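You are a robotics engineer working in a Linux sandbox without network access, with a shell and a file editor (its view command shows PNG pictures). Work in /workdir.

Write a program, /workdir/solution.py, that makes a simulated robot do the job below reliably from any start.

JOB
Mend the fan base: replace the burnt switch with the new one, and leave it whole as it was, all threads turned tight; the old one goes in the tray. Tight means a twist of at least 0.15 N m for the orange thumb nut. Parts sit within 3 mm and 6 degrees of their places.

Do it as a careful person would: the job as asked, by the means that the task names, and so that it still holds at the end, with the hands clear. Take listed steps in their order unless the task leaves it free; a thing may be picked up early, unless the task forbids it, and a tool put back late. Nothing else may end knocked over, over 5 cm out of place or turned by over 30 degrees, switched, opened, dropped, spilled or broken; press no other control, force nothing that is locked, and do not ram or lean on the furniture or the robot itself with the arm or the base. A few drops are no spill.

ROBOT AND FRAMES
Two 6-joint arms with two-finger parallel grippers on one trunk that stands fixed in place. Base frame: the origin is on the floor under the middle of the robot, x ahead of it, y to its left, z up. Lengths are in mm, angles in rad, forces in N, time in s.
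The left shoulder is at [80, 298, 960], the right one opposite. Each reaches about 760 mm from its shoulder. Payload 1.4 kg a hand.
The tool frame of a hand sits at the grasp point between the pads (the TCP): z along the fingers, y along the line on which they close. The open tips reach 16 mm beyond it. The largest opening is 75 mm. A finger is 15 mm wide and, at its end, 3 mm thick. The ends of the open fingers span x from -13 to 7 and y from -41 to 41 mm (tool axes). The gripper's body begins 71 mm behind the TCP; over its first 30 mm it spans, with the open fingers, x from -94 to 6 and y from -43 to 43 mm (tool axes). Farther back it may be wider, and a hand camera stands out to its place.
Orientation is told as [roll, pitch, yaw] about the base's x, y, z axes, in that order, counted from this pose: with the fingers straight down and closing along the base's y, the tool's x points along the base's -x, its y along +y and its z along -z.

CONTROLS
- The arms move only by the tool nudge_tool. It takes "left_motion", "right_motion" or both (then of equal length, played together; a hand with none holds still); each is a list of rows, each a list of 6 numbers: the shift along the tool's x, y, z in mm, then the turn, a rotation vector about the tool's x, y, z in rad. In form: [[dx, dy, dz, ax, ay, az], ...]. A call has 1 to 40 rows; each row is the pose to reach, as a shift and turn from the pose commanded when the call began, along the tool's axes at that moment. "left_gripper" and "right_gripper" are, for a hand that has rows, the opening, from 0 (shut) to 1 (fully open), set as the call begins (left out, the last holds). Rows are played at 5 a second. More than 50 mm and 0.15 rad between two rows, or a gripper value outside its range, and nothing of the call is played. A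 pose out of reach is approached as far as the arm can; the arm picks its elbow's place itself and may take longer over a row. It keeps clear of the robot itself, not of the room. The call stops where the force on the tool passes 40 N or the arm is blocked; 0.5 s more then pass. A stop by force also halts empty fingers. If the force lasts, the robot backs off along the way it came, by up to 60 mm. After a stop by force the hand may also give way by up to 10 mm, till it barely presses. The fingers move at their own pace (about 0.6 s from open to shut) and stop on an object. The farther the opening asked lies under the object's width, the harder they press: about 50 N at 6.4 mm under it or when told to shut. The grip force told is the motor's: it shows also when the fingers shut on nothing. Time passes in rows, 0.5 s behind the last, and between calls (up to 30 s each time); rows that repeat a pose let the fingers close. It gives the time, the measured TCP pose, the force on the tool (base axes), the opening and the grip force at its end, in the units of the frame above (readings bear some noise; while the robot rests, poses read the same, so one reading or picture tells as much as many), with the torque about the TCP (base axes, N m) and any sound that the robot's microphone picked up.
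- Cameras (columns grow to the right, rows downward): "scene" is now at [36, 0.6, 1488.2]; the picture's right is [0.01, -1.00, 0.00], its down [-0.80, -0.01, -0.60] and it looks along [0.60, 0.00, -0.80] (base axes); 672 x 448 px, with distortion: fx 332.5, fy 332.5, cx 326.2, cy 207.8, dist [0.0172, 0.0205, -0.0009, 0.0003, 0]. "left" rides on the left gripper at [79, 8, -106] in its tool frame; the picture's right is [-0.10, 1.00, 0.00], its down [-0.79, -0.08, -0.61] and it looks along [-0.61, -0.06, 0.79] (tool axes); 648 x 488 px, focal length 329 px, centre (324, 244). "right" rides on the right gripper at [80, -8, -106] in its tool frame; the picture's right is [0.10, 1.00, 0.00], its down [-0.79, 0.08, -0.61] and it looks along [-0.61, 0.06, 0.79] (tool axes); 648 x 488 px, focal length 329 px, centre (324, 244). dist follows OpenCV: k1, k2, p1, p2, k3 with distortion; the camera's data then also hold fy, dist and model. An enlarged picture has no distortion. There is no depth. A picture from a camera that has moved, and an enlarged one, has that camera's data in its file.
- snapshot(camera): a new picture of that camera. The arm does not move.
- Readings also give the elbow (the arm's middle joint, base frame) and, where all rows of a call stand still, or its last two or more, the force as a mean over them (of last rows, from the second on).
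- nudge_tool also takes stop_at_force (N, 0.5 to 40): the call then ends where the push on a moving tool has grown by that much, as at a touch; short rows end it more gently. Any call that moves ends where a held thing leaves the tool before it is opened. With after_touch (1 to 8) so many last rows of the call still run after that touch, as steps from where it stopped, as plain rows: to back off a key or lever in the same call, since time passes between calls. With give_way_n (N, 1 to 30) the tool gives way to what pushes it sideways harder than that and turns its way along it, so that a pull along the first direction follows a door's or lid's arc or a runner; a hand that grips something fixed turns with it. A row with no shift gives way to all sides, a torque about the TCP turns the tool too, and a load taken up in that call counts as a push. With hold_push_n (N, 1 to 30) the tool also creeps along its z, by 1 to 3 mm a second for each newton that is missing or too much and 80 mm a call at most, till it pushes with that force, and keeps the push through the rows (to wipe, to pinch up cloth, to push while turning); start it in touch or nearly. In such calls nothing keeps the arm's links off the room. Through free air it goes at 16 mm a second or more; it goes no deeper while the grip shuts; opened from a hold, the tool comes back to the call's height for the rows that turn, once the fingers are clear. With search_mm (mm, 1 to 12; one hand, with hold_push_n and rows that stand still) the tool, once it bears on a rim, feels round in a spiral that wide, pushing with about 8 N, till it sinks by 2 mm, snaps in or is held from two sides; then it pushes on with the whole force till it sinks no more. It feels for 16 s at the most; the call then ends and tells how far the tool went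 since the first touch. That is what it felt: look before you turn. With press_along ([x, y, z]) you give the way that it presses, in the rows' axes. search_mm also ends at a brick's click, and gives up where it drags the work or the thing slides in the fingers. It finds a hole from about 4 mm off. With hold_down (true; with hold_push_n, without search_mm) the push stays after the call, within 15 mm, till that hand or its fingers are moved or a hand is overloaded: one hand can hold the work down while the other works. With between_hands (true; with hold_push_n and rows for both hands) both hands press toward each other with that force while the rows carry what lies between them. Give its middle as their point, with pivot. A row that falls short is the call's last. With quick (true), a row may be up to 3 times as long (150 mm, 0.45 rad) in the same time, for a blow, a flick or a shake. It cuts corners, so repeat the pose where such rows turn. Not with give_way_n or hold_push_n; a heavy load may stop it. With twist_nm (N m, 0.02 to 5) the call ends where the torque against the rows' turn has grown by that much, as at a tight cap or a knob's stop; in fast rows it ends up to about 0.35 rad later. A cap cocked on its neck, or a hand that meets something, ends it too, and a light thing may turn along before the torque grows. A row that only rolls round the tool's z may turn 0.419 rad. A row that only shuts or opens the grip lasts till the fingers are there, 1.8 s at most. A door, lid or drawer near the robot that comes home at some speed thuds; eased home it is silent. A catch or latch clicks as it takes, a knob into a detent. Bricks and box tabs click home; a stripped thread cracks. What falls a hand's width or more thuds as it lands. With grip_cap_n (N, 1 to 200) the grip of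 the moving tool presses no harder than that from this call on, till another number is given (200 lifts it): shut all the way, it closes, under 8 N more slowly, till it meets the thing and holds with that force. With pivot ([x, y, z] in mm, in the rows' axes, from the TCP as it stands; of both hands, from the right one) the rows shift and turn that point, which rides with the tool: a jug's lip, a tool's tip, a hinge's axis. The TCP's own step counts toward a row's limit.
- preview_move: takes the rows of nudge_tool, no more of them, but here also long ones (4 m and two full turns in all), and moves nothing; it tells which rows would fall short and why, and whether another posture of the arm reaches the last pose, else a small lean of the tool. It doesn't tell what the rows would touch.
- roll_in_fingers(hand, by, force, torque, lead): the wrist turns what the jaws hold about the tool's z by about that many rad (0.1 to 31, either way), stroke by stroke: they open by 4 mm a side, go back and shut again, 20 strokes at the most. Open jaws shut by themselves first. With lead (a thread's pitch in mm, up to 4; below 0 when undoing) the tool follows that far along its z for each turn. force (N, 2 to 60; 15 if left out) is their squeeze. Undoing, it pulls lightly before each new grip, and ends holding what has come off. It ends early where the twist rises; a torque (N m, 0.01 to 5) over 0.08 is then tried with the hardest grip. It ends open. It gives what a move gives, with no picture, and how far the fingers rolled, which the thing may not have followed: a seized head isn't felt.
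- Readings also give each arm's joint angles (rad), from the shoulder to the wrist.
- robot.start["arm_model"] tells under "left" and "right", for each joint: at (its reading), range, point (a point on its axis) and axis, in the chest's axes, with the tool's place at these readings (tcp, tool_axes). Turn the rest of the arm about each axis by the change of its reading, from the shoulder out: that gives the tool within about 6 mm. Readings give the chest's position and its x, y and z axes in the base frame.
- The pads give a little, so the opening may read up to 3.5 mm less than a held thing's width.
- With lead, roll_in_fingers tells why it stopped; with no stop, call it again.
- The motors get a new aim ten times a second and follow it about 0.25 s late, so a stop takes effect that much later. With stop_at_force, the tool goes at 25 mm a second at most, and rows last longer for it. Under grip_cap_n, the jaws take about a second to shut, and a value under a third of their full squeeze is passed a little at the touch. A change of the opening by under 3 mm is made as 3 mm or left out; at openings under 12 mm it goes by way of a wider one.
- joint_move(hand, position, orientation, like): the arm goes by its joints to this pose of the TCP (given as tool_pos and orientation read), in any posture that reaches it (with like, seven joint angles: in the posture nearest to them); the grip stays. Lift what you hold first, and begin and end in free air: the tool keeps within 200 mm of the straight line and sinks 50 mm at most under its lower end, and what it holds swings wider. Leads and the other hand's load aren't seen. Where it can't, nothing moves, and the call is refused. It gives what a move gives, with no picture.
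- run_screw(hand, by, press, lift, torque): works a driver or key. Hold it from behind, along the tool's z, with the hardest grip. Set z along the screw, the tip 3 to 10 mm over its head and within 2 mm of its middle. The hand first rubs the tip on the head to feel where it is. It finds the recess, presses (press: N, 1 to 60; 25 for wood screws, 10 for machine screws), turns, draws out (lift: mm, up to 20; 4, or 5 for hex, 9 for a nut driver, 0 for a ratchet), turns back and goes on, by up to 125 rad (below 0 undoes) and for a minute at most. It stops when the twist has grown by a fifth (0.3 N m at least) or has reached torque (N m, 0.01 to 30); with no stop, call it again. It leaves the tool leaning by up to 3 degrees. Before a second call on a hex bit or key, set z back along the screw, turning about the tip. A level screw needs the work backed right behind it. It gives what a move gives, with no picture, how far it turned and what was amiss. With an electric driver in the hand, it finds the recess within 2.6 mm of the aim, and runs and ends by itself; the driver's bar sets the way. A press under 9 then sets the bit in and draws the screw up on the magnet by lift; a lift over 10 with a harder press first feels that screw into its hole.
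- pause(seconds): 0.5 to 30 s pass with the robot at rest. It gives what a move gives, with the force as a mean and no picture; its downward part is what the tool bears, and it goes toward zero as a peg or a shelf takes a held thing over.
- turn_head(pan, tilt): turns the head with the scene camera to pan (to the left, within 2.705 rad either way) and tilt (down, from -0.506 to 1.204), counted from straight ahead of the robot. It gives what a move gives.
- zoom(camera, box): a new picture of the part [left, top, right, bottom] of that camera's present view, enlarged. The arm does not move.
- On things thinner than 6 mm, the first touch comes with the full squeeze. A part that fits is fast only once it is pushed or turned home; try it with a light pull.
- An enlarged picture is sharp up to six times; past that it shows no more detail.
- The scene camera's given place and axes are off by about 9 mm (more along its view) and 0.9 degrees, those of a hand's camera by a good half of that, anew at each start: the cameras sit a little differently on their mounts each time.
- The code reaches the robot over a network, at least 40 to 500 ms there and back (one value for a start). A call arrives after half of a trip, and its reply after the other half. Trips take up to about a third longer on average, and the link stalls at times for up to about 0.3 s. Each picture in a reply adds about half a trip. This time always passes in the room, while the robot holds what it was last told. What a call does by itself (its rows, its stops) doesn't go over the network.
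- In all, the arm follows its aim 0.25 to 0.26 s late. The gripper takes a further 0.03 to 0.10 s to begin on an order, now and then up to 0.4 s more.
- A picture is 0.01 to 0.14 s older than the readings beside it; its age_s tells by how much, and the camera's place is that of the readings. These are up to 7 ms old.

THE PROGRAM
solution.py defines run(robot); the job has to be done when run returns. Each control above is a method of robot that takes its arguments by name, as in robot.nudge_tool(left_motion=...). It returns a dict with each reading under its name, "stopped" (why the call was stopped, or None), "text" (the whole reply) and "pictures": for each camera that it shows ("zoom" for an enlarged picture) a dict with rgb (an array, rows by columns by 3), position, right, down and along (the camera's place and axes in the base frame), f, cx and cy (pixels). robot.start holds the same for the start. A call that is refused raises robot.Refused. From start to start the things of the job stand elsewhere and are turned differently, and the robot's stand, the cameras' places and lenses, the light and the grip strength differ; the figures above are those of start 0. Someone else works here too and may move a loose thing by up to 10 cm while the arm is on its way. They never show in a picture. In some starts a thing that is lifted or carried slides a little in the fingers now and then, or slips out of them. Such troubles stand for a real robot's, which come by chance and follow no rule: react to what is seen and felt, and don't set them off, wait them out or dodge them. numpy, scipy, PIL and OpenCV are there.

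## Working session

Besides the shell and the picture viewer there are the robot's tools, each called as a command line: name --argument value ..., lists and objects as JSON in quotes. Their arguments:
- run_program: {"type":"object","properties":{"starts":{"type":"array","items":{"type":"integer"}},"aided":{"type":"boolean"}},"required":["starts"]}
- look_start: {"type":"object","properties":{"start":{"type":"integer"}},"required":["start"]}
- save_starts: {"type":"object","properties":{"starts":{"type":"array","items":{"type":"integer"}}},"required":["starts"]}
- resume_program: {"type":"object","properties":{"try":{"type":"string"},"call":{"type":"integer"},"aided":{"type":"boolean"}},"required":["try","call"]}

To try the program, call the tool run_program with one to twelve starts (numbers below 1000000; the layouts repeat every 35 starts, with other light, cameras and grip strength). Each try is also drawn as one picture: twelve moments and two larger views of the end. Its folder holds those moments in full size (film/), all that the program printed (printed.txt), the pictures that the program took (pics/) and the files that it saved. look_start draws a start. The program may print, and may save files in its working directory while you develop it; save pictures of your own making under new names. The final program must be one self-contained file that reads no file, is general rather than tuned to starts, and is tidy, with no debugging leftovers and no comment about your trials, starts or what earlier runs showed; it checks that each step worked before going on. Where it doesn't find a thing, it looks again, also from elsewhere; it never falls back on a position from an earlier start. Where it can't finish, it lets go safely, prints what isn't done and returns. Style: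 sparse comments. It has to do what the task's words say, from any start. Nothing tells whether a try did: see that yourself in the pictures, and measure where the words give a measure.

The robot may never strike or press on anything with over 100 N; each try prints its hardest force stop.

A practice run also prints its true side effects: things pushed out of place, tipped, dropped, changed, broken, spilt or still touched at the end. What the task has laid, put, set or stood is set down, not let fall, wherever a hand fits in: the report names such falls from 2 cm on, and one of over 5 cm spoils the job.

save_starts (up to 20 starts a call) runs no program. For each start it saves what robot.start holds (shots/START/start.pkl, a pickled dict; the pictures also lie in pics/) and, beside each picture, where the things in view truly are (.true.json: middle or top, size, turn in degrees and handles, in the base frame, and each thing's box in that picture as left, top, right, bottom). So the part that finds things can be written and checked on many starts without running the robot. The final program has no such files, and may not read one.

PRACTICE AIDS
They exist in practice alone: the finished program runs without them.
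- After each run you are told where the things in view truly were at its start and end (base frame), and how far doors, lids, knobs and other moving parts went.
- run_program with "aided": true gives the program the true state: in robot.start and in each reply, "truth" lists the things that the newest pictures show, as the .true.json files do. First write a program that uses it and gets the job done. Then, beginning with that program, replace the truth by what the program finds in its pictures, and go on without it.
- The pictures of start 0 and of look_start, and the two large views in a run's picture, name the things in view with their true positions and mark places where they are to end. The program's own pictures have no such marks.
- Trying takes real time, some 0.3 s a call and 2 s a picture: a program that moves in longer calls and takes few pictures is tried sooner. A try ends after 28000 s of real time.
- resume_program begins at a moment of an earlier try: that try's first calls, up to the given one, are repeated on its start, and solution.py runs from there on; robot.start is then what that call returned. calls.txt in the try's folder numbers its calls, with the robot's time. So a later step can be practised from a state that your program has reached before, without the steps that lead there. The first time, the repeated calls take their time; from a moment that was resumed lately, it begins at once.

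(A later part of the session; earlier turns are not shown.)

View /tmp/m.png

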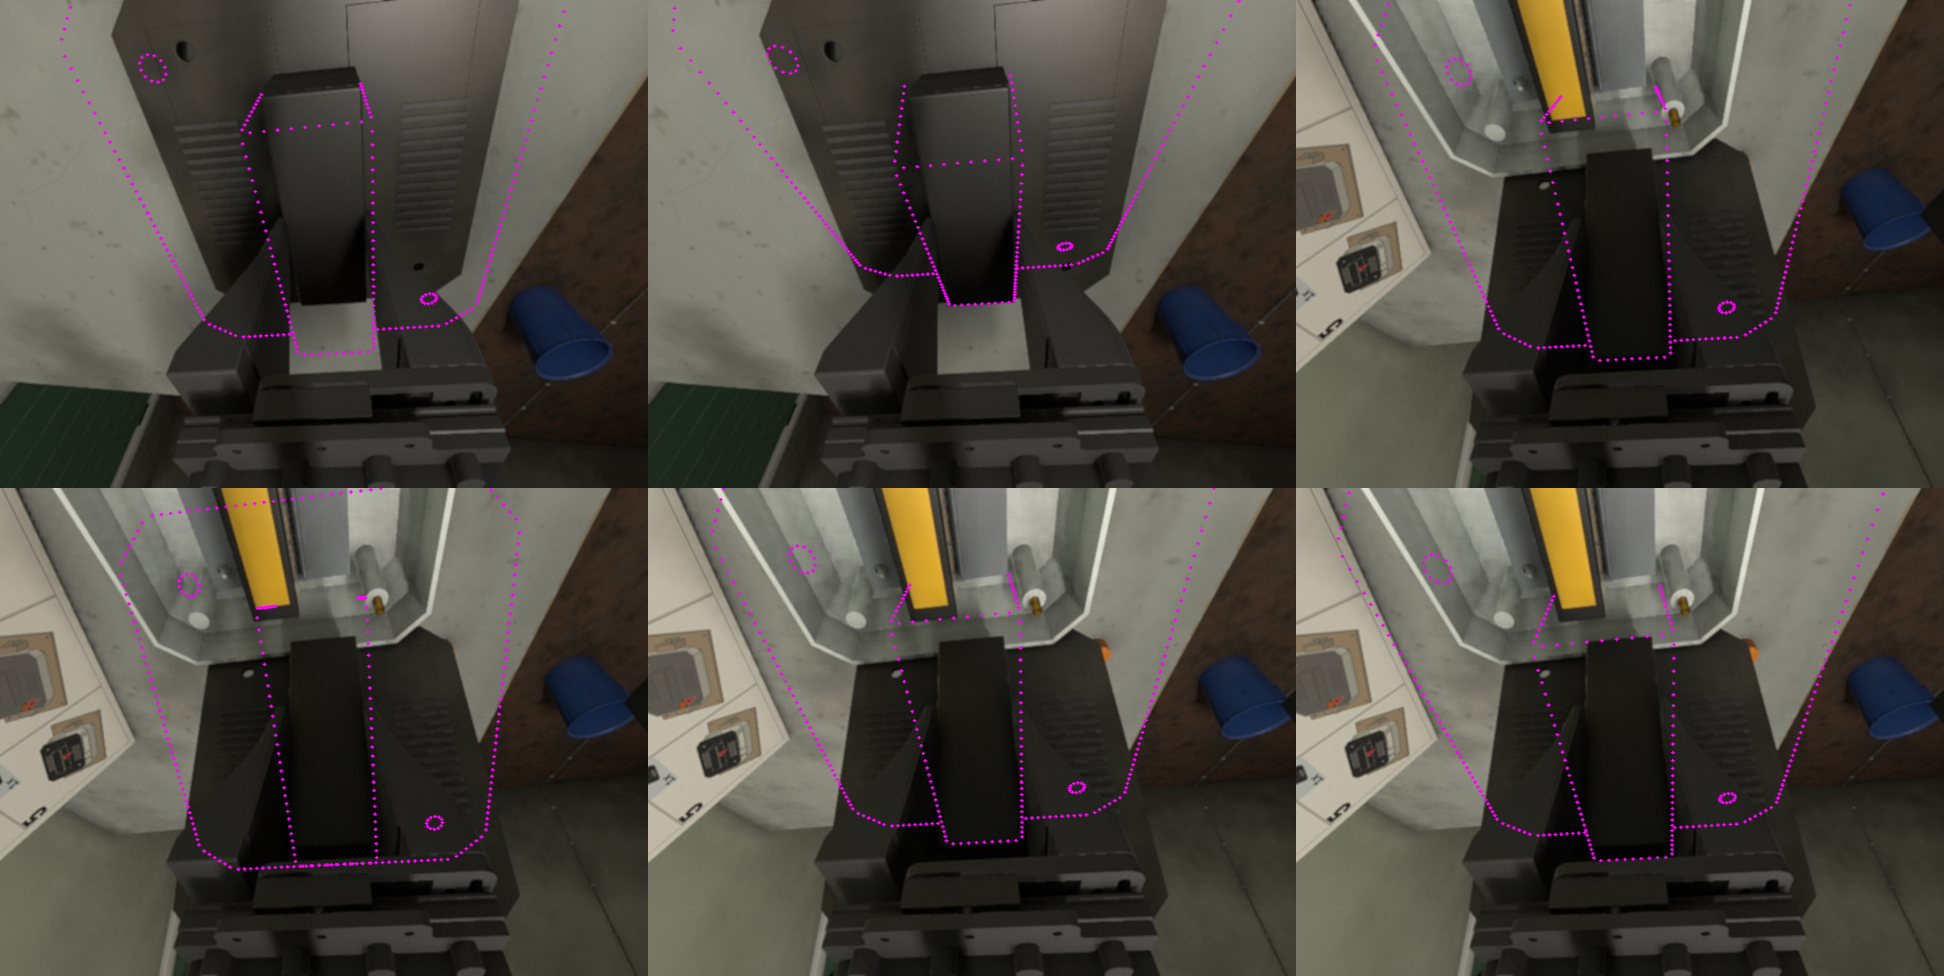

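```bash
cd /workdir; ls; wc -l src/*; diff -r src /tmp/src_042 && echo same
```

```text
dev
pics
runs
shots
solution.py
src
start0
   232 src/a_geom.py
   123 src/b_kin.py
   262 src/c_vis.py
   124 src/d_body.py
   183 src/e_parts.py
   225 src/f_arm.py
   405 src/g_room.py
   302 src/h_plan.py
   296 src/i_hands.py
   306 src/j_job.py
  2458 total
same
```

```bash
cd /workdir; cat src/i_hands.py
```

```text
# ---------------------------------------------------------------- handling parts

def loose_at(thing, sigmas):
    """The covariance of a thing's pose, from sigmas along and about the room's axes through its middle."""
    return spread_about(inv(thing.pose) @ shift(*thing.middle), sigmas)


class Hands:
    """Finds, takes, carries and puts down parts, with one arm at a time."""

    def __init__(self, room):
        self.room = room
        self.searched = None

    def load(self, arm):
        return next((part for part in self.room.parts if part.arm is arm), None)

    def travel(self, arm, goal, opening=None):
        part, skin = self.load(arm), hand_skin(arm.hand, max(arm.width, opening or 0))
        if part:
            skin = np.r_[skin, apply(part.in_hand, part.skin)]
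        path = route(arm, self.room.terrain(), goal, skin)
        arm.trim, arm.aim = np.zeros(6), goal
        arm.follow(path[:1] + path + path[-1:] + [goal], opening, rest=1, step=22, turn=0.14)

    def rest(self, arm):
        if not arm.resting:
            self.travel(arm, arm.pose_at(Q_REST))
            arm.resting = True

    def use(self, arm):
        """Gets the other arm out of the way; an arm's first task is to see how it stands to the base."""
        room = self.room
        for other in room.arms:
            if other is not arm:
                self.rest(other)
        if arm.fixed_at is None:
            tool, _ = vantage(room, arm, apply(room.base.pose, [0, 0, 80]), 250, [room.base] + room.parts)
            if tool is not None:
                self.travel(arm, tool, 75)
                if not self.orient(arm):
                    raise Trouble(f'the {arm.hand} hand does not see the base')

    # ------------------------------------------------------------ looking

    def orient(self, arm, view=None):
        base = self.room.base
        return arm.sight(view or arm.picture(), base.shape, base.pose, self.room.blockers(base)) is not None

    def hidden(self, arm, part):
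        solids, eye = self.room.solids([part]) + self.room.trunk()[:1], apply(arm.pose, arm.mount[:3, 3])
        return behind(solids, eye, apply(part.pose, part.skin)).mean() > 0.6

    def found(self, part, T, doubt):
        level = self.room.lying(part, T)
        part.pose, part.lost, part.doubt = T if level is None else level, False, doubt
        self.room.note_seat(part)

    def spot(self, view, part, close_up, doubt):
        """Looks for a part in a picture, and in enlarged parts of it."""
        room, self.searched = self.room, view
        if not part.small and room.find_moved(view, part):
            self.found(part, part.pose, doubt)
            return True
        for at in room.hints(view, part)[:3] if part.small or not view.hand else []:
            T = room.recognise(close_up([at], 1.8 * part.shape.radius), part, at)
            if T is not None:
                self.found(part, room.borne(part, T, view.cam[:3, 3]), doubt)
                return True
        return False

    def look_for(self, arm, part):
        view = arm.picture()
        self.orient(arm, view)
        return self.spot(view, part, arm.close_up, 4)

    def look_at(self, point, part):
        """Looks for a part round a point, with the hand that gets the better view."""
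        views = [(arm, *vantage(self.room, arm, point, 190 if part.small else 280, [part])) for arm in self.room.arms]
        arm, tool, _ = min(views, key=lambda view: view[2])
        if tool is None:
            return False
        self.use(arm)
        self.travel(arm, tool, 75)
        return self.look_for(arm, part)

    def search(self, part):
        """Looks for a part with the hand that is out, then with the head, then in the places that the head cannot see."""
        room = self.room
        if any(self.look_for(arm, part) for arm in room.arms if not arm.resting):
            return
        for arm in room.arms:
            self.rest(arm)
        view = room.face(room.base.middle if part.pose is None else part.middle)
        if self.spot(view, part, room.scene, 7):
            if part.small:
                self.look_at(part.middle, part)
            return
        hints, places, tried = room.hints(view, part)[:4], room.unseen(view, part, room.places(part)), []
        while len(tried) < 20:
            point = next((P for P in [*hints, *places] if all(np.linalg.norm(P - other) > 30 for other in tried)), None)
            if point is None:
                break
            tried.append(point)
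            if self.look_at(point, part):
                return
            places = room.unseen(self.searched, part, places)
            hints += room.hints(self.searched, part)[:1] if part.colour != 'dark' else []
        raise Trouble(f'the {part.name} is not to be found')

    def locate(self, arm, part, within):
        """Sees just where a part lies that is expected within so many mm; False if this hand does not see it at all."""
        room = self.room
        self.orient(arm)
        view = arm.close_up(apply(part.pose, part.shape.corners), 8 + 2.5 * within)
        level, turn = room.lying(part, part.pose, 2 * DEG, 1) is not None, min(within / part.shape.radius, 0.12)
        loose = loose_at(part, [within, within] + ([0.3, .004, .004] if level else [within, turn, turn]) + [turn])
        others = room.obstacles(view, part)
        T = arm.sight(view, part.shape, part.pose, placed(others, view.cam), loose, lambda fit: part.matches(view, fit, others))
        if T is None:
            part.lost = not self.look_for(arm, part)
        else:
            T = view.cam @ part.right_way(view, inv(view.cam) @ T, others)
            level = room.lying(part, T, 4 * DEG, 3)
            part.pose, part.doubt, part.lost = T if level is None else level, 4, False
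            trace('located', part.name, part.pose)  # DEV
            room.note_seat(part)
        return not part.lost

    def confirm(self, arm, part, within):
        """Sees where a part has been left, from elsewhere if need be."""
        if not self.locate(arm, part, within):
            self.search(part)

    def locate_tray(self, arm):
        """Sees just where the tray stands, and gives how it has moved."""
        room, tray, before = self.room, self.room.tray, self.room.tray.pose
        view = arm.picture()
        T = arm.sight(view, tray.shape, tray.pose, room.blockers(tray), loose_at(tray, [5, 5, 1, .004, .004, .04]))
        if T is not None:
            tray.pose = raised(levelled(T), room.table - T[2, 3])
            return tray.pose @ inv(before)
        if not room.find_moved(view, tray):
            self.rest(arm)
            room.find_tray(room.face(tray.middle))
        raise Trouble('the tray is not where it was')

    def measure(self, part):
        """Sees how a part sits in the fingers."""
        arm = part.arm
        view = arm.close_up(apply(arm.pose @ part.in_hand, part.shape.corners), 10)
        pads, others = inv(part.in_hand) @ shift(z=8), self.room.obstacles(view, part)
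        for wide in (1, 3):
            spread = spread_about(pads, np.array([1.5 * wide, 0.4, 1.5 * wide, .012, .06 * wide, .012]))
            fit = track(view, part.shape, inv(arm.mount) @ part.in_hand, spread, others)
            trace('measure', part, view, fit)  # DEV
            if part.matches(view, fit, others):
                part.in_hand = arm.mount @ part.right_way(view, fit.T, others)
                return True
        return False

    def observe(self, part):
        """Sees how a held part stands to the base."""
        oriented = self.orient(part.arm)
        self.measure(part)
        if not oriented or part is self.room.cover:
            self.observe_from_above(part)

    def observe_from_above(self, part):
        """The same with the head's camera, for a part that hides the base from the hand's."""
        room, T = self.room, part.arm.pose @ part.in_hand
        if not room.frame.inside(room.frame.pixel(T[:3, 3]), 90):
            room.face(room.base.middle)
        view = room.scene(np.r_[apply(T, part.shape.corners), apply(room.base.pose, room.base.shape.corners)], 10)
        room.register(view)
        spread = spread_about(inv(T) @ shift(*T[:3, 3]), [2.5, 2.5, 1.5, .008, .008, .02])
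        back = inv(view.cam)
        fit = track(view, part.shape, back @ T, spread, placed(room.robot_solids(), back))
        trace('above', part, view, fit)  # DEV
        if fit.count > 30 and fit.share > 0.45:
            part.arm.amend((view.cam @ fit.T - T)[:3, 3])
            part.in_hand = inv(part.arm.pose) @ view.cam @ fit.T

    # ------------------------------------------------------------ taking and letting go

    def headroom(self, part, tool):
        """How far the tool has to rise for its tips to be over the part."""
        return apply(part.pose, part.shape.corners)[:, 2].max() - apply(tool, [1, 0, 16])[2] + 4

    def check_grip(self, arm, part, width):
        if not -4.5 < arm.width - width < 1.3:
            raise Trouble(f'the fingers missed the {part.name}')

    def between_pads(self, arm, part, T):
        """A part's pose in the tool frame, once the pads have shut on it at T."""
        held = inv(arm.pose) @ T
        line = held[1, :3]
        axis = unit(line * [1, 1, 0] + [0, 0, round(line[2])]) if part in self.room.nuts else unit(np.round(line))
        R = held[:3, :3] if line @ axis < np.cos(14 * DEG) else swing(held[:3, :3] @ axis, Y_AXIS) @ held[:3, :3]
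        pads, across = apply(inv(held), [1, 0, 11]), part.shape.corners @ R[1]
        return pose(R, [1, 0, 11] - R @ pads + Y_AXIS * (R[1] @ pads - (across.min() + across.max()) / 2))

    def hold(self, arm, part, in_hand, width):
        part.arm, part.in_hand, part.width, part.seated, part.lost = arm, in_hand, width, False, False

    def take(self, part, arm, grip, width, opening):
        """Picks a part up; False if it lies so far from where it was thought that the grip has to be chosen anew."""
        self.use(arm)
        planned, seated = part.pose, part.seated
        over = self.headroom(part, planned @ grip)
        self.travel(arm, raised(planned @ grip, over + 22), opening)
        for height, within in ((over, part.doubt), (0, 2)):
            # Should a blind grip fail, the part has to be looked at anew.
            part.lost = not seated and self.hidden(arm, part)
            if not (self.orient(arm) if seated or part.lost else self.locate(arm, part, within)):
                raise Trouble(f'the {part.name} is not to be seen from the hand')
            moved, turned_by = gap(planned, part.pose)
            if moved > 7 or turned_by > 7 * DEG or part.seated != seated:
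                return False
            arm.aim = part.pose @ grip
            arm.settle(raised(arm.aim, height), 1.2 if height else 0.7, 9 if height else over)
        arm.shut(part.squeeze)
        self.check_grip(arm, part, width)
        held = self.between_pads(arm, part, part.pose)
        if not arm.pull(32):
            raise Trouble(f'the {part.name} does not come loose')
        self.hold(arm, part, held, width)
        arm.follow([raised(arm.aim, part.lift)], rest=1, step=8)
        self.measure(part)
        return True

    def drag(self, part, arm, tool, way):
        """Presses lightly on a part with the shut fingers and slides it along."""
        self.use(arm)
        self.travel(arm, raised(tool, 30), 0)
        self.orient(arm)
        arm.aim = raised(tool, 6)
        arm.settle(arm.aim, 1.5, 24)
        end = shift(*way) @ arm.sink(arm.aim, 22, 6)
        for _ in range(2):
            arm.follow([end], rest=1, step=3)
            arm.steer(end, [1, 1, 0, 0, 0, 0])
        part.pose = shift(*way) @ part.pose
        arm.follow([raised(arm.pose, 55)], rest=1, step=8)
        arm.open(75)

    def let_go(self, part):
        arm = part.arm
        arm.relax()
        part.pose = arm.pose @ part.in_hand
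        arm.open(part.opening(part.width))
        part.arm = None
        arm.follow([raised(arm.pose, self.headroom(part, arm.pose) + 12)], rest=1, step=8)

    def put_down(self, part, target, in_tray=False):
        arm, room = part.arm, self.room
        self.travel(arm, raised(target, 45 if in_tray else 25) @ inv(part.in_hand))
        self.orient(arm)
        self.measure(part)
        if in_tray:
            target = self.locate_tray(arm) @ target
        arm.aim = target @ inv(part.in_hand)
        if not np.isfinite(ease(arm, room.terrain(), raised(arm.aim, 6)[None], part.opening(part.width), 20)[0]):
            raise Trouble(f'the {part.name} has slid in the fingers')
        arm.settle(raised(arm.aim, 8), 2)
        arm.sink(raised(arm.aim, 8), 30, 4)
        if arm.force[2] < 4 or (arm.pose @ part.in_hand)[2, 3] > target[2, 3] + 9:
            raise Trouble(f'the {part.name} did not meet the table where expected')
        self.let_go(part)
        level = room.lying(part, part.pose, 25 * DEG)
        part.pose = part.pose if level is None else level
        self.confirm(arm, part, 3)

    def recover(self):
        """Gets the hand that is out into free air, and notes if it has lost what it held."""
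        for arm in self.room.arms:
            part = self.load(arm)
            if arm.resting:
                continue
            if arm.aim is not None:
                arm.shunned.append(arm.aim)
            try:
                if part:
                    arm.shut(part.squeeze)
                if part and abs(arm.width - part.width) > 5:
                    part.width = arm.width
                    if arm.width < 10 or not self.measure(part):
                        part.pose, part.arm, part.lost = arm.pose @ part.in_hand, None, True
                if not self.load(arm):
                    arm.open(min(75, max(arm.width + 10, 30)))
                if arm.pose[2, 3] < self.room.table + 170 and arm.pull(32):
                    arm.follow([raised(arm.pose, 20)], rest=1, step=8)
            except (Trouble, self.room.robot.Refused) as trouble:
                print(trouble)
```

```bash
cd /workdir; cat src/j_job.py
```

```text
# ---------------------------------------------------------------- the job

TIGHT = 0.42  # as read; the joints' friction makes up about 0.1 N m of it
LIGHT_GRIP, HARD_GRIP = 25, 45


class Repair(Hands):
    """Takes the base apart, swaps the switches and puts it together again."""

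    def insist(self, step, *things, tries=12):
        """Repeats a step until it reports that it is done."""
        troubles = []
        for _ in range(3 * tries):
            try:
                if step(*things):
                    return
            except (Trouble, ValueError, self.room.robot.Refused) as trouble:
                troubles.append(trouble)
                trace('trouble', trouble)  # DEV
                self.recover()
                if len(troubles) == tries:
                    break
        raise Trouble(troubles[-1] if troubles else 'it did not come right')

    def carry(self, part, goal_for):
        """Gets a part into a hand, and gives the place to leave it at if that is its goal; else leaves it on the way."""
        plan = Plan(self.room, part, goal_for(self.room, part))
        if part.arm is None:
            grip = plan.grip()
            if grip is None:
                part.lost = not part.seated
                if part.seated or not part.small or np.isinf(plan.held.min()):
                    raise Trouble(f'no hand can take the {part.name} to its place')
                self.drag(part, *plan.drag())
                return None
            if not self.take(part, *grip):
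                return None
        target, last = plan.place()
        trace('place', part.name, target, last)  # DEV
        if last:
            return target
        self.put_down(part, target)
        return None

    def find(self, part):
        if part.lost:
            self.search(part)

    def set_aside(self, part):
        self.find(part)
        if part.arm is None and self.room.lying(part, part.pose) is not None and self.room.out_of_the_way(part):
            part.reserved = []
            return True
        target = self.carry(part, parking)
        if target is not None:
            self.put_down(part, target)
        return False

    def discard(self, part):
        self.find(part)
        if not self.room.in_tray(part):
            target = self.carry(part, tray_floor)
            if target is not None:
                self.put_down(part, target, in_tray=True)
        return self.room.in_tray(part)

    # ------------------------------------------------------------ seating

    def align(self, part, home, height, near):
        """Brings a held part to that height over its seat."""
        arm = part.arm
        for k in range(3):
            arm.aim = raised(home, height) @ inv(part.in_hand)
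            arm.settle(arm.aim, 0.75 * near)
            self.observe(part)
            arm.aim = raised(home, height) @ inv(part.in_hand)
            miss = arm.miss(arm.aim)
            if np.linalg.norm(miss[:2]) < near and abs(miss[2]) < 3 and np.linalg.norm(miss[3:]) < (1 + near / 2) * DEG:
                return

    def lower(self, part, home, aside):
        """Lowers a part through the narrow places over its seat; gives whether it got through."""
        arm, nut, mouth = part.arm, part in self.room.nuts, part.mouths[-1]
        self.align(part, home @ shift(*aside), part.mouths[0] + 4, 1.2)
        arm.heard = ''
        arm.aim = arm.sink(arm.aim, part.mouths[0] + 18, 4 if nut else 5)
        for _ in part.mouths:
            if nut or (part is self.room.cover and (arm.pose @ part.in_hand - home)[2, 3] > mouth / 2):
                arm.feel_in()
                self.measure(part)
        off = (arm.pose @ part.in_hand - home)[:3, 3]
        trace('enter', part.name, arm.pose @ part.in_hand, off[2])  # DEV
        return off[2] < mouth and np.linalg.norm(off[:2]) < 7 if nut else off[2] < mouth / 2

    def enter(self, part, home):
        """Brings a held part into its seat. One that does not go in is set down, to be gripped anew."""
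        arm = part.arm
        self.travel(arm, raised(home, part.lift) @ inv(part.in_hand))
        self.observe(part)
        for aside in [(0, 0), (0, 0), (1.5, 0), (-1.5, 0), (0, 1.5), (0, -1.5)]:
            if self.lower(part, home, aside):
                return
            arm.follow([raised(arm.pose, part.mouths[0] - part.mouths[-1] + 9)], rest=1, step=4)
        arm.follow([raised(home, part.lift) @ inv(part.in_hand)], rest=1, step=5)
        arm.shunned.append(arm.aim)
        self.set_aside(part)
        raise Trouble(f'the {part.name} does not go into its seat')

    def put_back(self, part):
        self.find(part)
        home = self.carry(part, in_seat)
        if home is None:
            return False
        arm = part.arm
        self.enter(part, home)
        if 'snap' not in arm.heard:
            arm.sink(arm.aim, 26, part.push)
        fast, arm.heard = part is not self.room.new or 'snap' in arm.heard, ''
        self.let_go(part)
        return self.check_seat(arm, part, home) and fast

    def check_seat(self, arm, part, expected):
        part.pose = expected
        self.confirm(arm, part, 2)
        trace('seat', part.name, part.seated, part.turns)  # DEV
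        return part.seated

    # ------------------------------------------------------------ thumb nuts

    def at_nut(self, nut, tools, more=0.):
        return raised(tools, PITCH * np.clip(nut.turns, 0, THREAD) + more)

    def come_to(self, nut, arm, stroke):
        """Brings the open hand down round a nut on its stud."""
        self.use(arm)
        self.travel(arm, raised(stroke[-1], 24), nut.opening(nut.widths[0]))
        self.orient(arm)
        arm.follow(raised(stroke[::-1], 24), rest=1, turn=0.15)
        if not self.orient(arm):
            raise Trouble('the base is not to be seen')
        arm.aim = self.at_nut(nut, stroke[0])
        arm.settle(arm.aim, 1.2, 18)
        # Should the turning be broken off, the nut has to be looked at anew.
        nut.lost = True

    def turn(self, nut, arm, stroke, force, **stop):
        """Grips a nut and turns it; gives the part of the stroke that was made before the twist rose."""
        if arm.follow(self.at_nut(nut, stroke), 0, wait=1, turn=0.15, grip_cap_n=force, **stop):
            stroke = stroke[:np.clip(np.argmin([gap(T, arm.pose)[1] for T in stroke]) + 1, 2, len(stroke) - 1)]
        nut.turns += sweep(stroke)
        self.check_grip(arm, nut, nut.widths[0])
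        return stroke

    def swing_back(self, nut, arm, stroke):
        begin = self.at_nut(nut, stroke[0])
        arm.follow([*self.at_nut(nut, stroke[::-1], 3), begin], nut.opening(nut.widths[0]), wait=1, turn=0.15)
        miss = np.linalg.norm(arm.miss(begin)[:3])
        if miss > 10:
            raise Trouble(f'the fingers caught on something by the {nut.name}')
        arm.steer(begin, [0.6, 0.6, 0.6, 0, 0, 0])
        if miss > 2.5:
            arm.settle(begin, 1.5)

    def lift_off(self, nut, arm, stroke):
        """Pulls lightly at the nut at the end of a stroke, and keeps it if it comes off."""
        held = self.between_pads(arm, nut, arm.pose @ inv(stroke[-1]) @ turned(nut.home, 2 * np.pi * sweep(stroke)))
        if not arm.pull(7):
            return False
        self.hold(arm, nut, held, nut.widths[0])
        arm.shut(nut.squeeze)
        arm.follow([raised(stroke[-1], nut.lift)], rest=1, step=8)
        self.measure(nut)
        return True

    def undo(self, nut):
        arm, stroke = stroke_for(self.room, nut)
        self.come_to(nut, arm, stroke)
        while nut.turns < 2 * THREAD:
            self.turn(nut, arm, stroke, LIGHT_GRIP if nut.turns > 0.6 else HARD_GRIP)
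            if nut.turns > THREAD - 0.3 and self.lift_off(nut, arm, stroke):
                return
            self.swing_back(nut, arm, stroke)
        raise Trouble(f'the {nut.name} does not come off')

    def take_off(self, nut):
        self.find(nut)
        if nut.seated:
            self.undo(nut)
        return self.set_aside(nut)

    def start_thread(self, nut):
        """Sets a nut on its stud and gives it a first turn under a light push."""
        home = self.carry(nut, on_stud)
        if home is None:
            return
        arm = nut.arm
        self.enter(nut, home)
        pressed = arm.sink(raised(arm.pose, 2), 14, nut.push)
        stroke = about(nut, np.arange(22) * -8 * DEG)
        costs = ease(arm, self.room.terrain(), stroke @ home @ inv(nut.in_hand), nut.opening(nut.width), 18)
        stroke = stroke[:max(7, np.r_[costs > 4, True].argmax())] @ pressed
        arm.follow(stroke, turn=0.15)
        trace('started', arm.pose @ nut.in_hand)  # DEV
        self.let_go(nut)
        if self.check_seat(arm, nut, raised(nut.home, THREAD * PITCH)):
            nut.turns = THREAD + sweep(stroke)

    def tighten(self, nut, arm, stroke):
        """Turns on slowly with a hard grip; gives whether the nut got tight."""
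        arm.shut(HARD_GRIP)
        self.check_grip(arm, nut, nut.widths[0])
        stroke = about(nut, np.arange(min(20, int(-sweep(stroke) * 120))) * -3 * DEG) @ stroke[0]
        for k, T in enumerate(stroke[1:], 2):
            arm.follow([self.at_nut(nut, T)])
            if arm.torque[2] > TIGHT:
                arm.follow([self.at_nut(nut, stroke[k - 2])], nut.opening(nut.widths[0]), wait=1)
                return True
        nut.turns += sweep(stroke)
        self.swing_back(nut, arm, stroke)
        return False

    def put_on(self, nut):
        self.find(nut)
        if not nut.seated:
            self.start_thread(nut)
            return False
        arm, stroke = stroke_for(self.room, nut)
        stroke, proof = stroke[::-1], nut.turns - 1
        self.come_to(nut, arm, stroke)
        while nut.turns > -2.5:
            made = self.turn(nut, arm, stroke, LIGHT_GRIP, twist_nm=0.15)
            if nut.turns < proof:
                proof = -np.inf
                if self.lift_off(nut, arm, made):
                    raise Trouble(f'the {nut.name} has not caught its thread')
            self.swing_back(nut, arm, made)
            if len(made) < len(stroke) and self.tighten(nut, arm, stroke):
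                trace('tight', nut.turns)  # DEV
                all_turns_made = abs(nut.turns) < 0.7
                arm.follow([raised(arm.pose, 22)], rest=1, step=8)
                if self.check_seat(arm, nut, nut.home) and nut.turns < (4.5 if all_turns_made else 2.5):
                    return True
                if nut.seated:
                    self.undo(nut)
                raise Trouble(f'the {nut.name} binds before it is down')
        raise Trouble(f'the {nut.name} does not get tight')

    # ------------------------------------------------------------ all of it

    def get_ready(self):
        room = self.room
        for arm in room.arms:
            if arm.frame is None:
                arm.calibrate(View(room.robot.start['pictures'][arm.hand]))
        for arm in sorted(room.arms, key=lambda arm: arm.pose[2, 3]):
            self.rest(arm)
        if not room.top.any():
            room.survey()
        self.search(room.new)
        for part in (room.cover, room.battery):
            goal = parking(room, part)
            plan = Plan(room, part, goal, room.parts)
            costs = (plan.costs(part.home[None], True) + plan.costs(goal.poses)).min((1, 2)) + goal.costs
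            part.reserved = placed(part.shape.solids, goal.poses[costs.argmin()])
        return True

    def withdraw(self):
        """Sets down what a hand still holds, and takes the hands away."""
        for part in self.room.parts:
            if part.arm:
                self.set_aside(part)
                return False
        for arm in self.room.arms:
            self.rest(arm)
        return True

    def steps(self):
        room = self.room
        return [('find the parts', self.get_ready),
                *[(f'take off the {nut.name}', self.take_off, nut) for nut in room.nuts],
                ('take off the cover', self.set_aside, room.cover),
                ('take out the battery', self.set_aside, room.battery),
                ('put the burnt switch in the tray', self.discard, room.burnt),
                ('fit the new switch', self.put_back, room.new),
                ('put the battery back', self.put_back, room.battery),
                ('put the cover back', self.put_back, room.cover),
                *[(f'screw on the {nut.name}', self.put_on, nut) for nut in room.nuts]]


def run(robot):
    repair = Repair(Room(robot))
    steps = repair.steps()
    for k, (_, *step) in enumerate(steps):
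        try:
            repair.insist(*step)
        except Trouble as trouble:
            print(f'Stopped: {trouble}. Not done: {"; ".join(left[0] for left in steps[k:])}.')
            break
    else:
        print('The switch is replaced and the base is whole again.')
    try:
        repair.insist(repair.withdraw, tries=3)
    except Trouble as trouble:
        print(f'The hands are not clear: {trouble}.')
```

```bash
cd /workdir; cat src/f_arm.py src/d_body.py
```

```text
# ---------------------------------------------------------------- one arm

STIFFNESS = 2.4
MOST_TRIM = np.array([12, 12, 12, .06, .06, .06])


def convincing(fit):
    return fit.count > 24 and fit.share > (0.4 if fit.count > 40 else 0.75)


class Arm:
    """Moves an arm by true poses. Its readings are off by joint angles and a shift, which pictures keep track of."""

    def __init__(self, robot, hand):
        self.robot, self.hand = robot, hand
        self.mount = TOLD_MOUNT[hand]
        self.error = np.zeros(9)
        self.doubt = np.diag(np.square([.02, .02, .02, .04, .04, .04, 8, 8, 11]))
        self.fixed_at = None
        self.trim = np.zeros(6)
        self.heard = ''
        self.resting = False
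        self.frame, self.aim, self.shunned = None, None, []
        self.take(robot.start)
        self.cmd = self.reading

    def take(self, reply):
        h = self.hand
        self.reply = reply
        self.reading = pose(Rotation.from_euler('xyz', reply[h + '_orientation']).as_matrix() @ FINGERS_DOWN, reply[h + '_tool_pos'])
        self.width = reply[h + '_width']
        self.force = np.array(reply.get(h + '_mean force', reply[h + '_wrist_force']), float)
        self.torque = np.array(reply[h + '_ft_torque'], float)
        self.heard += reply.get('heard') or ''

    def true_of(self, reading):
        return shift(*self.error[6:]) @ forward(self.hand, solve_arm(self.hand, reading) + self.error[:6])

    def joints_for(self, T, least_bend=0.):
        return solve_arm(self.hand, shift(*-self.error[6:]) @ T, least_bend) - self.error[:6]

    def pose_at(self, q):
        return shift(*self.error[6:]) @ forward(self.hand, q + self.error[:6])

    def reading_for(self, T):
        return forward(self.hand, self.joints_for(T))

    @property
    def pose(self):
        return self.true_of(self.reading)

    def spare(self, T):
        """The least travel that any joint has left at a pose; negative out of reach."""
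        q = self.joints_for(T)
        return np.minimum(q - Q_LOW, Q_HIGH - q).min(-1)

    def rows(self, commands):
        return {self.hand + '_motion': [untwist(inv(self.cmd) @ P).tolist() for P in commands]}

    def resync(self):
        """After a stop, the commanded pose is not quite the one that is read: makes it so."""
        h, reply, self.cmd = self.hand, self.reply, self.reading
        with contextlib.suppress(self.robot.Refused):
            self.take(self.robot.joint_move(hand=h, position=reply[h + '_tool_pos'], orientation=reply[h + '_orientation'],
                                            like=reply[h + '_joint angles']))

    def send(self, commands, grip=None, **options):
        """Plays the commands; gives True if a twist stop that was asked for ended them."""
        if grip is not None:
            options[self.hand + '_gripper'] = float(np.clip(grip / 75, 0, 1))
        self.resting = False
        for i in range(0, len(commands), 40):
            part = [eased(self.hand, P) for P in commands[i:i + 40]]
            reply = self.robot.nudge_tool(**self.rows(part), **options)
            self.take(reply)
            short = any(float(mm) > 2 for mm in re.findall(r'short by ([\d.]+) mm', reply['text']))
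            self.cmd = part[-1]
            trace('send', self, len(part), grip, options)  # DEV
            if reply['stopped'] or short:
                self.resync()
                if 'twist_nm' in options and any(word in (reply['stopped'] or '') for word in ('twist', 'torque')):
                    return True
                self.trim = np.zeros(6)
                raise Trouble(f"the {self.hand} arm: {reply['stopped'] or 'out of reach'}")
        return False

    def follow(self, poses, grip=None, wait=0, rest=0, step=25., turn=0.12, **options):
        """Goes through true poses on straight lines, after wait rows and before rest rows of standing still."""
        commands, last = [self.cmd] * wait, self.cmd
        for T in poses:
            R = self.reading_for(T)
            commands += between(last, pose(rot(self.trim[3:]) @ R[:3, :3], R[:3, 3] + self.trim[:3]), step, turn)
            last = commands[-1]
        return self.send(commands + [last] * rest, grip, **options)

    def shut(self, force):
        self.send([self.cmd] * 2, 0, grip_cap_n=force)

    def open(self, width):
        self.send([self.cmd] * 2, width)

    def miss(self, T):
        now = self.pose
        return np.r_[T[:3, 3] - now[:3, 3], rotvec(T[:3, :3] @ now[:3, :3].T)]

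    def steer(self, T, gains):
        self.trim = np.clip(self.trim + np.multiply(gains, self.miss(T)), -MOST_TRIM, MOST_TRIM)

    def settle(self, T, near=0.7, top=9.):
        """Comes down to a pose in steps, so that the joints' friction acts one way, and steers by the readings."""
        for limit in (2 * near, np.inf):
            for k, height in enumerate([*np.linspace(top, 0, max(4, int(top / 6))), 0, 0]):
                self.follow([raised(T, height)], rest=int(k == 0))
                miss = self.miss(T)
                if self.force[2] > 9 and -5 < miss[2] < -1 and np.linalg.norm(miss[:2]) < 2.5:
                    # Something bears the hand just short of the pose.
                    self.trim[2] += self.force[2] / STIFFNESS
                    self.follow([raised(T, height)])
                    return
                if self.force[2] > 16:
                    raise Trouble(f'the {self.hand} hand has met something on its way down')
                off, askew = np.abs(miss[:3]).max(), np.linalg.norm(miss[3:]) > DEG
                if height == 0 and off < near and not askew:
                    return
                self.steer(raised(T, height), 0.7 * np.array([1, 1, k > 0 and (height > 0 or miss[2] < 0)] + [askew] * 3))
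            if off < limit:
                return
            top = 9.

    def sink(self, T, depth, push, step=2.):
        """Goes down from T in steps until the upward force reaches push or something snaps; gives the pose then aimed at."""
        for down in np.arange(step, depth + step, step):
            height = self.pose[2, 3]
            self.follow([raised(T, -down)])
            if self.force[2] > push or 'snap' in self.heard:
                break
            if self.pose[2, 3] < height - step / 3:
                self.steer(T, [0.5, 0.5, 0, 0, 0, 0])
        return raised(T, -down)

    def feel_in(self):
        """Feels round under a light push until what is held drops over the peg that it bears on."""
        self.take(self.robot.nudge_tool(**self.rows([self.cmd] * 4), hold_push_n=6, search_mm=4, press_along=(-self.pose[2, :3]).tolist()))
        trace('felt', self.reply.get(f'the {self.hand} tool went since the first touch'), self.reply['stopped'])  # DEV
        self.resync()
        self.aim = self.pose

    def pull(self, force):
        """Draws upward with no more than that force; gives whether the hand came up."""
        command, height = self.cmd, self.pose[2, 3]
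        for up in np.arange(5, 24 + force / 1.5, 3):
            self.send([raised(command, up)])
            if self.force[2] < -force:
                break
            if self.pose[2, 3] > height + 6 and self.force[2] > -8:
                return True
        self.send([command])
        return False

    def relax(self):
        """Gives way until hardly any force is left."""
        for _ in range(4):
            self.send([shift(*np.clip(self.force / STIFFNESS, -15, 15)) @ self.cmd])
            if np.linalg.norm(self.force) < 4.5:
                return

    def picture(self, box=None):
        if box is None:
            view = View(self.robot.snapshot(camera=self.hand)['pictures'][self.hand], self.frame)
        else:
            view = View(self.robot.zoom(camera=self.hand, box=box)['pictures']['zoom'], self.frame)
        self.reading = view.reading = view.told @ inv(TOLD_MOUNT[self.hand])
        view.cam = self.pose @ self.mount
        view.hand = placed(hand_solids(self.width), inv(self.mount))
        return view

    def close_up(self, P, margin):
        """An enlarged picture of some points in the room."""
        frame = copy.copy(self.frame)
        frame.cam = self.pose @ self.mount
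        return self.picture(frame.box(P, margin))

    def calibrate(self, view):
        self.frame = view
        for _ in range(3):
            mount, share = find_mount(view, self.hand, self.width)
            trace('mount', self, mount, share)  # DEV
            if share > 0.5:
                self.mount = mount
                return True
            view = self.picture()
        return False

    def amend(self, by):
        """Takes in that the hand is truly that far from where it was thought to be."""
        self.error[6:] += by
        self.doubt[6:, 6:] += np.outer(by, by)

    def sight(self, view, shape, place, blockers, loose=np.zeros((6, 6)), good=convincing):
        """Corrects the arm's error by a thing in the view, whose place is known but for the covariance loose.

        Gives where the thing then is, or None if it is not seen."""
        doubt = self.doubt.copy()
        if self.fixed_at is not None:
            d, a = gap(self.fixed_at, view.reading)
            doubt += np.diag(np.square([.003] * 6 + [0.7] * 3)) * (0.2 + min(d / 100 + a, 3.))
        tool = self.true_of(view.reading)
        q = solve_arm(self.hand, view.reading) + self.error[:6]
        J = -adjoint(inv(place) @ tool) @ np.c_[jacobian(self.hand, q), np.r_[tool[:3, :3].T, np.zeros((3, 3))]]
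        own, back = J @ doubt @ J.T, inv(tool @ self.mount)
        fit = track(view, shape, back @ place, own + loose, placed(blockers, back))
        trace('sight', self, view, fit, back @ place, shape)  # DEV
        if not good(fit):
            return None
        place = place @ twist(loose @ np.linalg.solve(own + loose, untwist(inv(back @ place) @ fit.T)))
        for _ in range(3):
            seen = self.true_of(view.reading) @ self.mount @ fit.T
            self.error += doubt @ J.T @ np.linalg.solve(own, untwist(inv(place) @ seen))
        noise = np.linalg.inv(fit.info + 1e-9 * np.eye(6)) + loose + 1e-3 * own
        self.doubt = np.linalg.inv(np.linalg.inv(doubt) + J.T @ np.linalg.solve(noise, J))
        self.fixed_at = view.reading
        view.cam = self.true_of(view.reading) @ self.mount
        return place


# ---------------------------------------------------------------- finding shapes in pictures

class Shape:
    """Convex pieces, each with its colour (None: its edges are not looked for), and marks on them.

    rim: the edges by which it is looked for on the table. rough: how far the true surface strays from the pieces."""

    def __init__(self, pieces, step, marks=None, rim=None, rough=0.1):
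        self.pieces, self.marks, self.rim, self.rough = pieces, marks or Edges(), rim or marks, rough
        self.solids, self.colours = [s for s, _ in pieces], np.array([c or '' for _, c in pieces])
        self.corners = np.concatenate([s.corners for s in self.solids])
        self.middle = (self.corners.min(0) + self.corners.max(0)) / 2
        self.radius = np.linalg.norm(self.corners - self.middle, axis=1).max()
        rows = []
        for k in np.flatnonzero(self.colours):
            hull = ConvexHull(self.solids[k].corners)
            normals = hull.equations[:, :3]
            for (i, j), other in np.ndenumerate(hull.neighbors):
                if other > i and normals[i] @ normals[other] < 0.999:
                    a, b = hull.points[np.sort(np.delete(hull.simplices[i], j))]
                    n = max(1, round(np.linalg.norm(b - a) / step))
                    rows += [np.r_[a + (b - a) * (m + 0.75) / (n + 0.5), unit(b - a), normals[i], normals[other], k] for m in range(n)]
        self.rows = np.reshape(rows, (-1, 13))

    def edges(self, eye):
        """The outlines, folds and marks that are seen from a point."""
        P, D, N1, N2, owner = np.split(self.rows, [3, 6, 9, 12], 1)
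        sight = (eye - P) / np.linalg.norm(eye - P, axis=1, keepdims=True)
        a, b = (sight * N1).sum(1), (sight * N2).sum(1)
        rim = a * b < 0
        fold = (np.minimum(a, b) > 0.2) & ((N1 * N2).sum(1) < 0.6)
        P, D, out, colour, rim = (x[rim | fold] for x in (P, D, N1 + N2, self.colours[owner[:, 0].astype(int)], rim))
        plain = rim & (colour != 'grey')
        for s, c in self.pieces:
            plain &= ~((colour == c) & np.isfinite(s.entry(eye, P + 0.7 * out - eye)))
        e = Edges().add(P, D, -out * plain[:, None], np.where(plain, colour, 'grey')).join(self.marks)
        return e.only(~np.any([s.hides(eye, e.P, -0.15) for s in self.solids], 0))

    def paint(self, T, rays):
        """The colour that each of the camera's rays meets, with the shape at T in the camera's frame."""
        depth = np.array([s.entry(inv(T)[:3, 3], rays @ T[:3, :3]) for s in self.solids])
        return np.where(np.isfinite(depth.min(0)), self.colours[depth.argmin(0)], '')


def track(view, shape, expected, spread, blockers=()):
    """Fits a shape that is expected at a pose, within the spread; all is in the camera's frame."""
    def edges(T):
        return shape.edges(inv(T)[:3, 3]).seen(view, T, placed(blockers, T @ inv(expected)))

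    e = edges(expected)
    if len(e.P) < 12:
        return Fit(view, Edges(), expected, [], spread)
    root = np.linalg.cholesky(spread + 1e-10 * np.eye(6))
    J = edge_motion(view, e, expected, edge_normals(view, e, expected)) @ root
    sizes, modes = np.linalg.eigh(J.T @ J / len(J))
    sizes, modes = np.sqrt(np.maximum(sizes[2:], 1e-6)), root @ modes[:, 2:]
    step = 1.5
    while np.prod(2 * np.floor(2.5 * sizes / step) + 1) > 5000:
        step *= 1.15
    grid = np.reshape(np.meshgrid(*[span(np.floor(2.5 * s / step), 1) * step / s for s in sizes]), (4, -1)).T
    tries = expected @ twists(grid @ modes.T)
    scores = score_poses(view, e.thinned(140), tries, round(max(1., 0.6 * step), 1)) * np.exp(-0.015 * (grid ** 2).sum(1))
    fine = max(np.clip(view.f / 600, 1, 1.6), 1.5 * shape.rough * view.f / apply(expected, shape.middle)[2])
    fits = []
    for _ in range(3):
        k = scores.argmax()
        rough = Fit(view, edges(tries[k]), tries[k], [2 * step + 3, 1.5 * step + 2, step + 2], 3 * spread, expected)
        fits.append(Fit(view, edges(rough.T), rough.T, np.array([4, 3, 2, 2]) * fine, 2 * spread, expected))
        scores[np.linalg.norm((grid - grid[k]) * sizes, axis=1) < 2.5 * step] = 0
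        if fits[-1].share > 0.7:
            break
    return max(fits, key=lambda fit: fit.share * fit.count)


def window(view, shape, T, size, n):
    """A square grid of pixels round a shape, so many of its radii wide."""
    middle = apply(T, shape.middle)
    line = (np.arange(n) - (n - 1) / 2) * size * shape.radius * view.f / middle[2] / n
    return (view.project(middle) + np.dstack(np.meshgrid(line, line))).astype(np.float32)


def tints_in(view, shape, uv, depth, blockers):
    """The picture's colours on a grid of pixels; 0 where something stands before that depth."""
    clear = view.shows(view.rays(uv).reshape(-1, 3) * depth, blockers).reshape(uv.shape[:2])
    blur = max(0.3, (uv[0, 1, 0] - uv[0, 0, 0]) / 2.5)
    return {c: cv2.remap(cv2.GaussianBlur(view.tint(c), (0, 0), blur), uv, None, cv2.INTER_LINEAR) * clear
            for c in set(shape.colours) & set(TINTS)}


def stencil(painted, colour):
    """Weights that favour the colour where it is painted, and its absence just outside and where grey is."""
    own = (painted == colour).astype(np.float32)
    around = cv2.dilate(own, np.ones((5, 5))) * (painted == '') + (painted == 'grey') * (colour == 'blue') * 2
    return (own - 0.5 * around) * (0.5 if colour == 'dark' else 1)


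def likeness(view, shape, T, blockers=()):
    """From -1 to 1, how well the picture's colours agree with the shape at T."""
    uv = window(view, shape, T, 2.4, 40)
    painted = shape.paint(T, view.rays(uv))
    tints = tints_in(view, shape, uv, apply(T, shape.middle)[2] - 0.5 * shape.radius, blockers)
    pairs = [(stencil(painted, c) * (t != 0), t) for c, t in tints.items()]
    return sum((w * t).sum() for w, t in pairs) / (sum(np.abs(w).sum() for w, _ in pairs) + 10)


def likely_poses(view, shape, tries, blockers, count):
    """Slides each of the poses, which share a middle, over the picture's colours, and gives the best few."""
    middle = apply(tries[0], shape.middle)
    uv = window(view, shape, tries[0], 4.8, 56)
    tints = tints_in(view, shape, uv, middle[2] - shape.radius, blockers)
    rays = view.rays(uv[14:42, 14:42])
    found = []
    for T in tries:
        painted = shape.paint(T, rays)
        scores = sum(cv2.matchTemplate(t.astype(np.float32), stencil(painted, c).astype(np.float32), cv2.TM_CCORR) for c, t in tints.items())
        _, score, _, at = cv2.minMaxLoc(scores)
        found.append((score, shift(*(np.array(at) - 14) * 4.8 * shape.radius / 56) @ T))
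    best = []
    for _, T in sorted(found, key=lambda pair: -pair[0]):
        if len(best) < count and all(gap(T, other)[1] > 0.4 for other in best):
            best.append(T)
    return best
```

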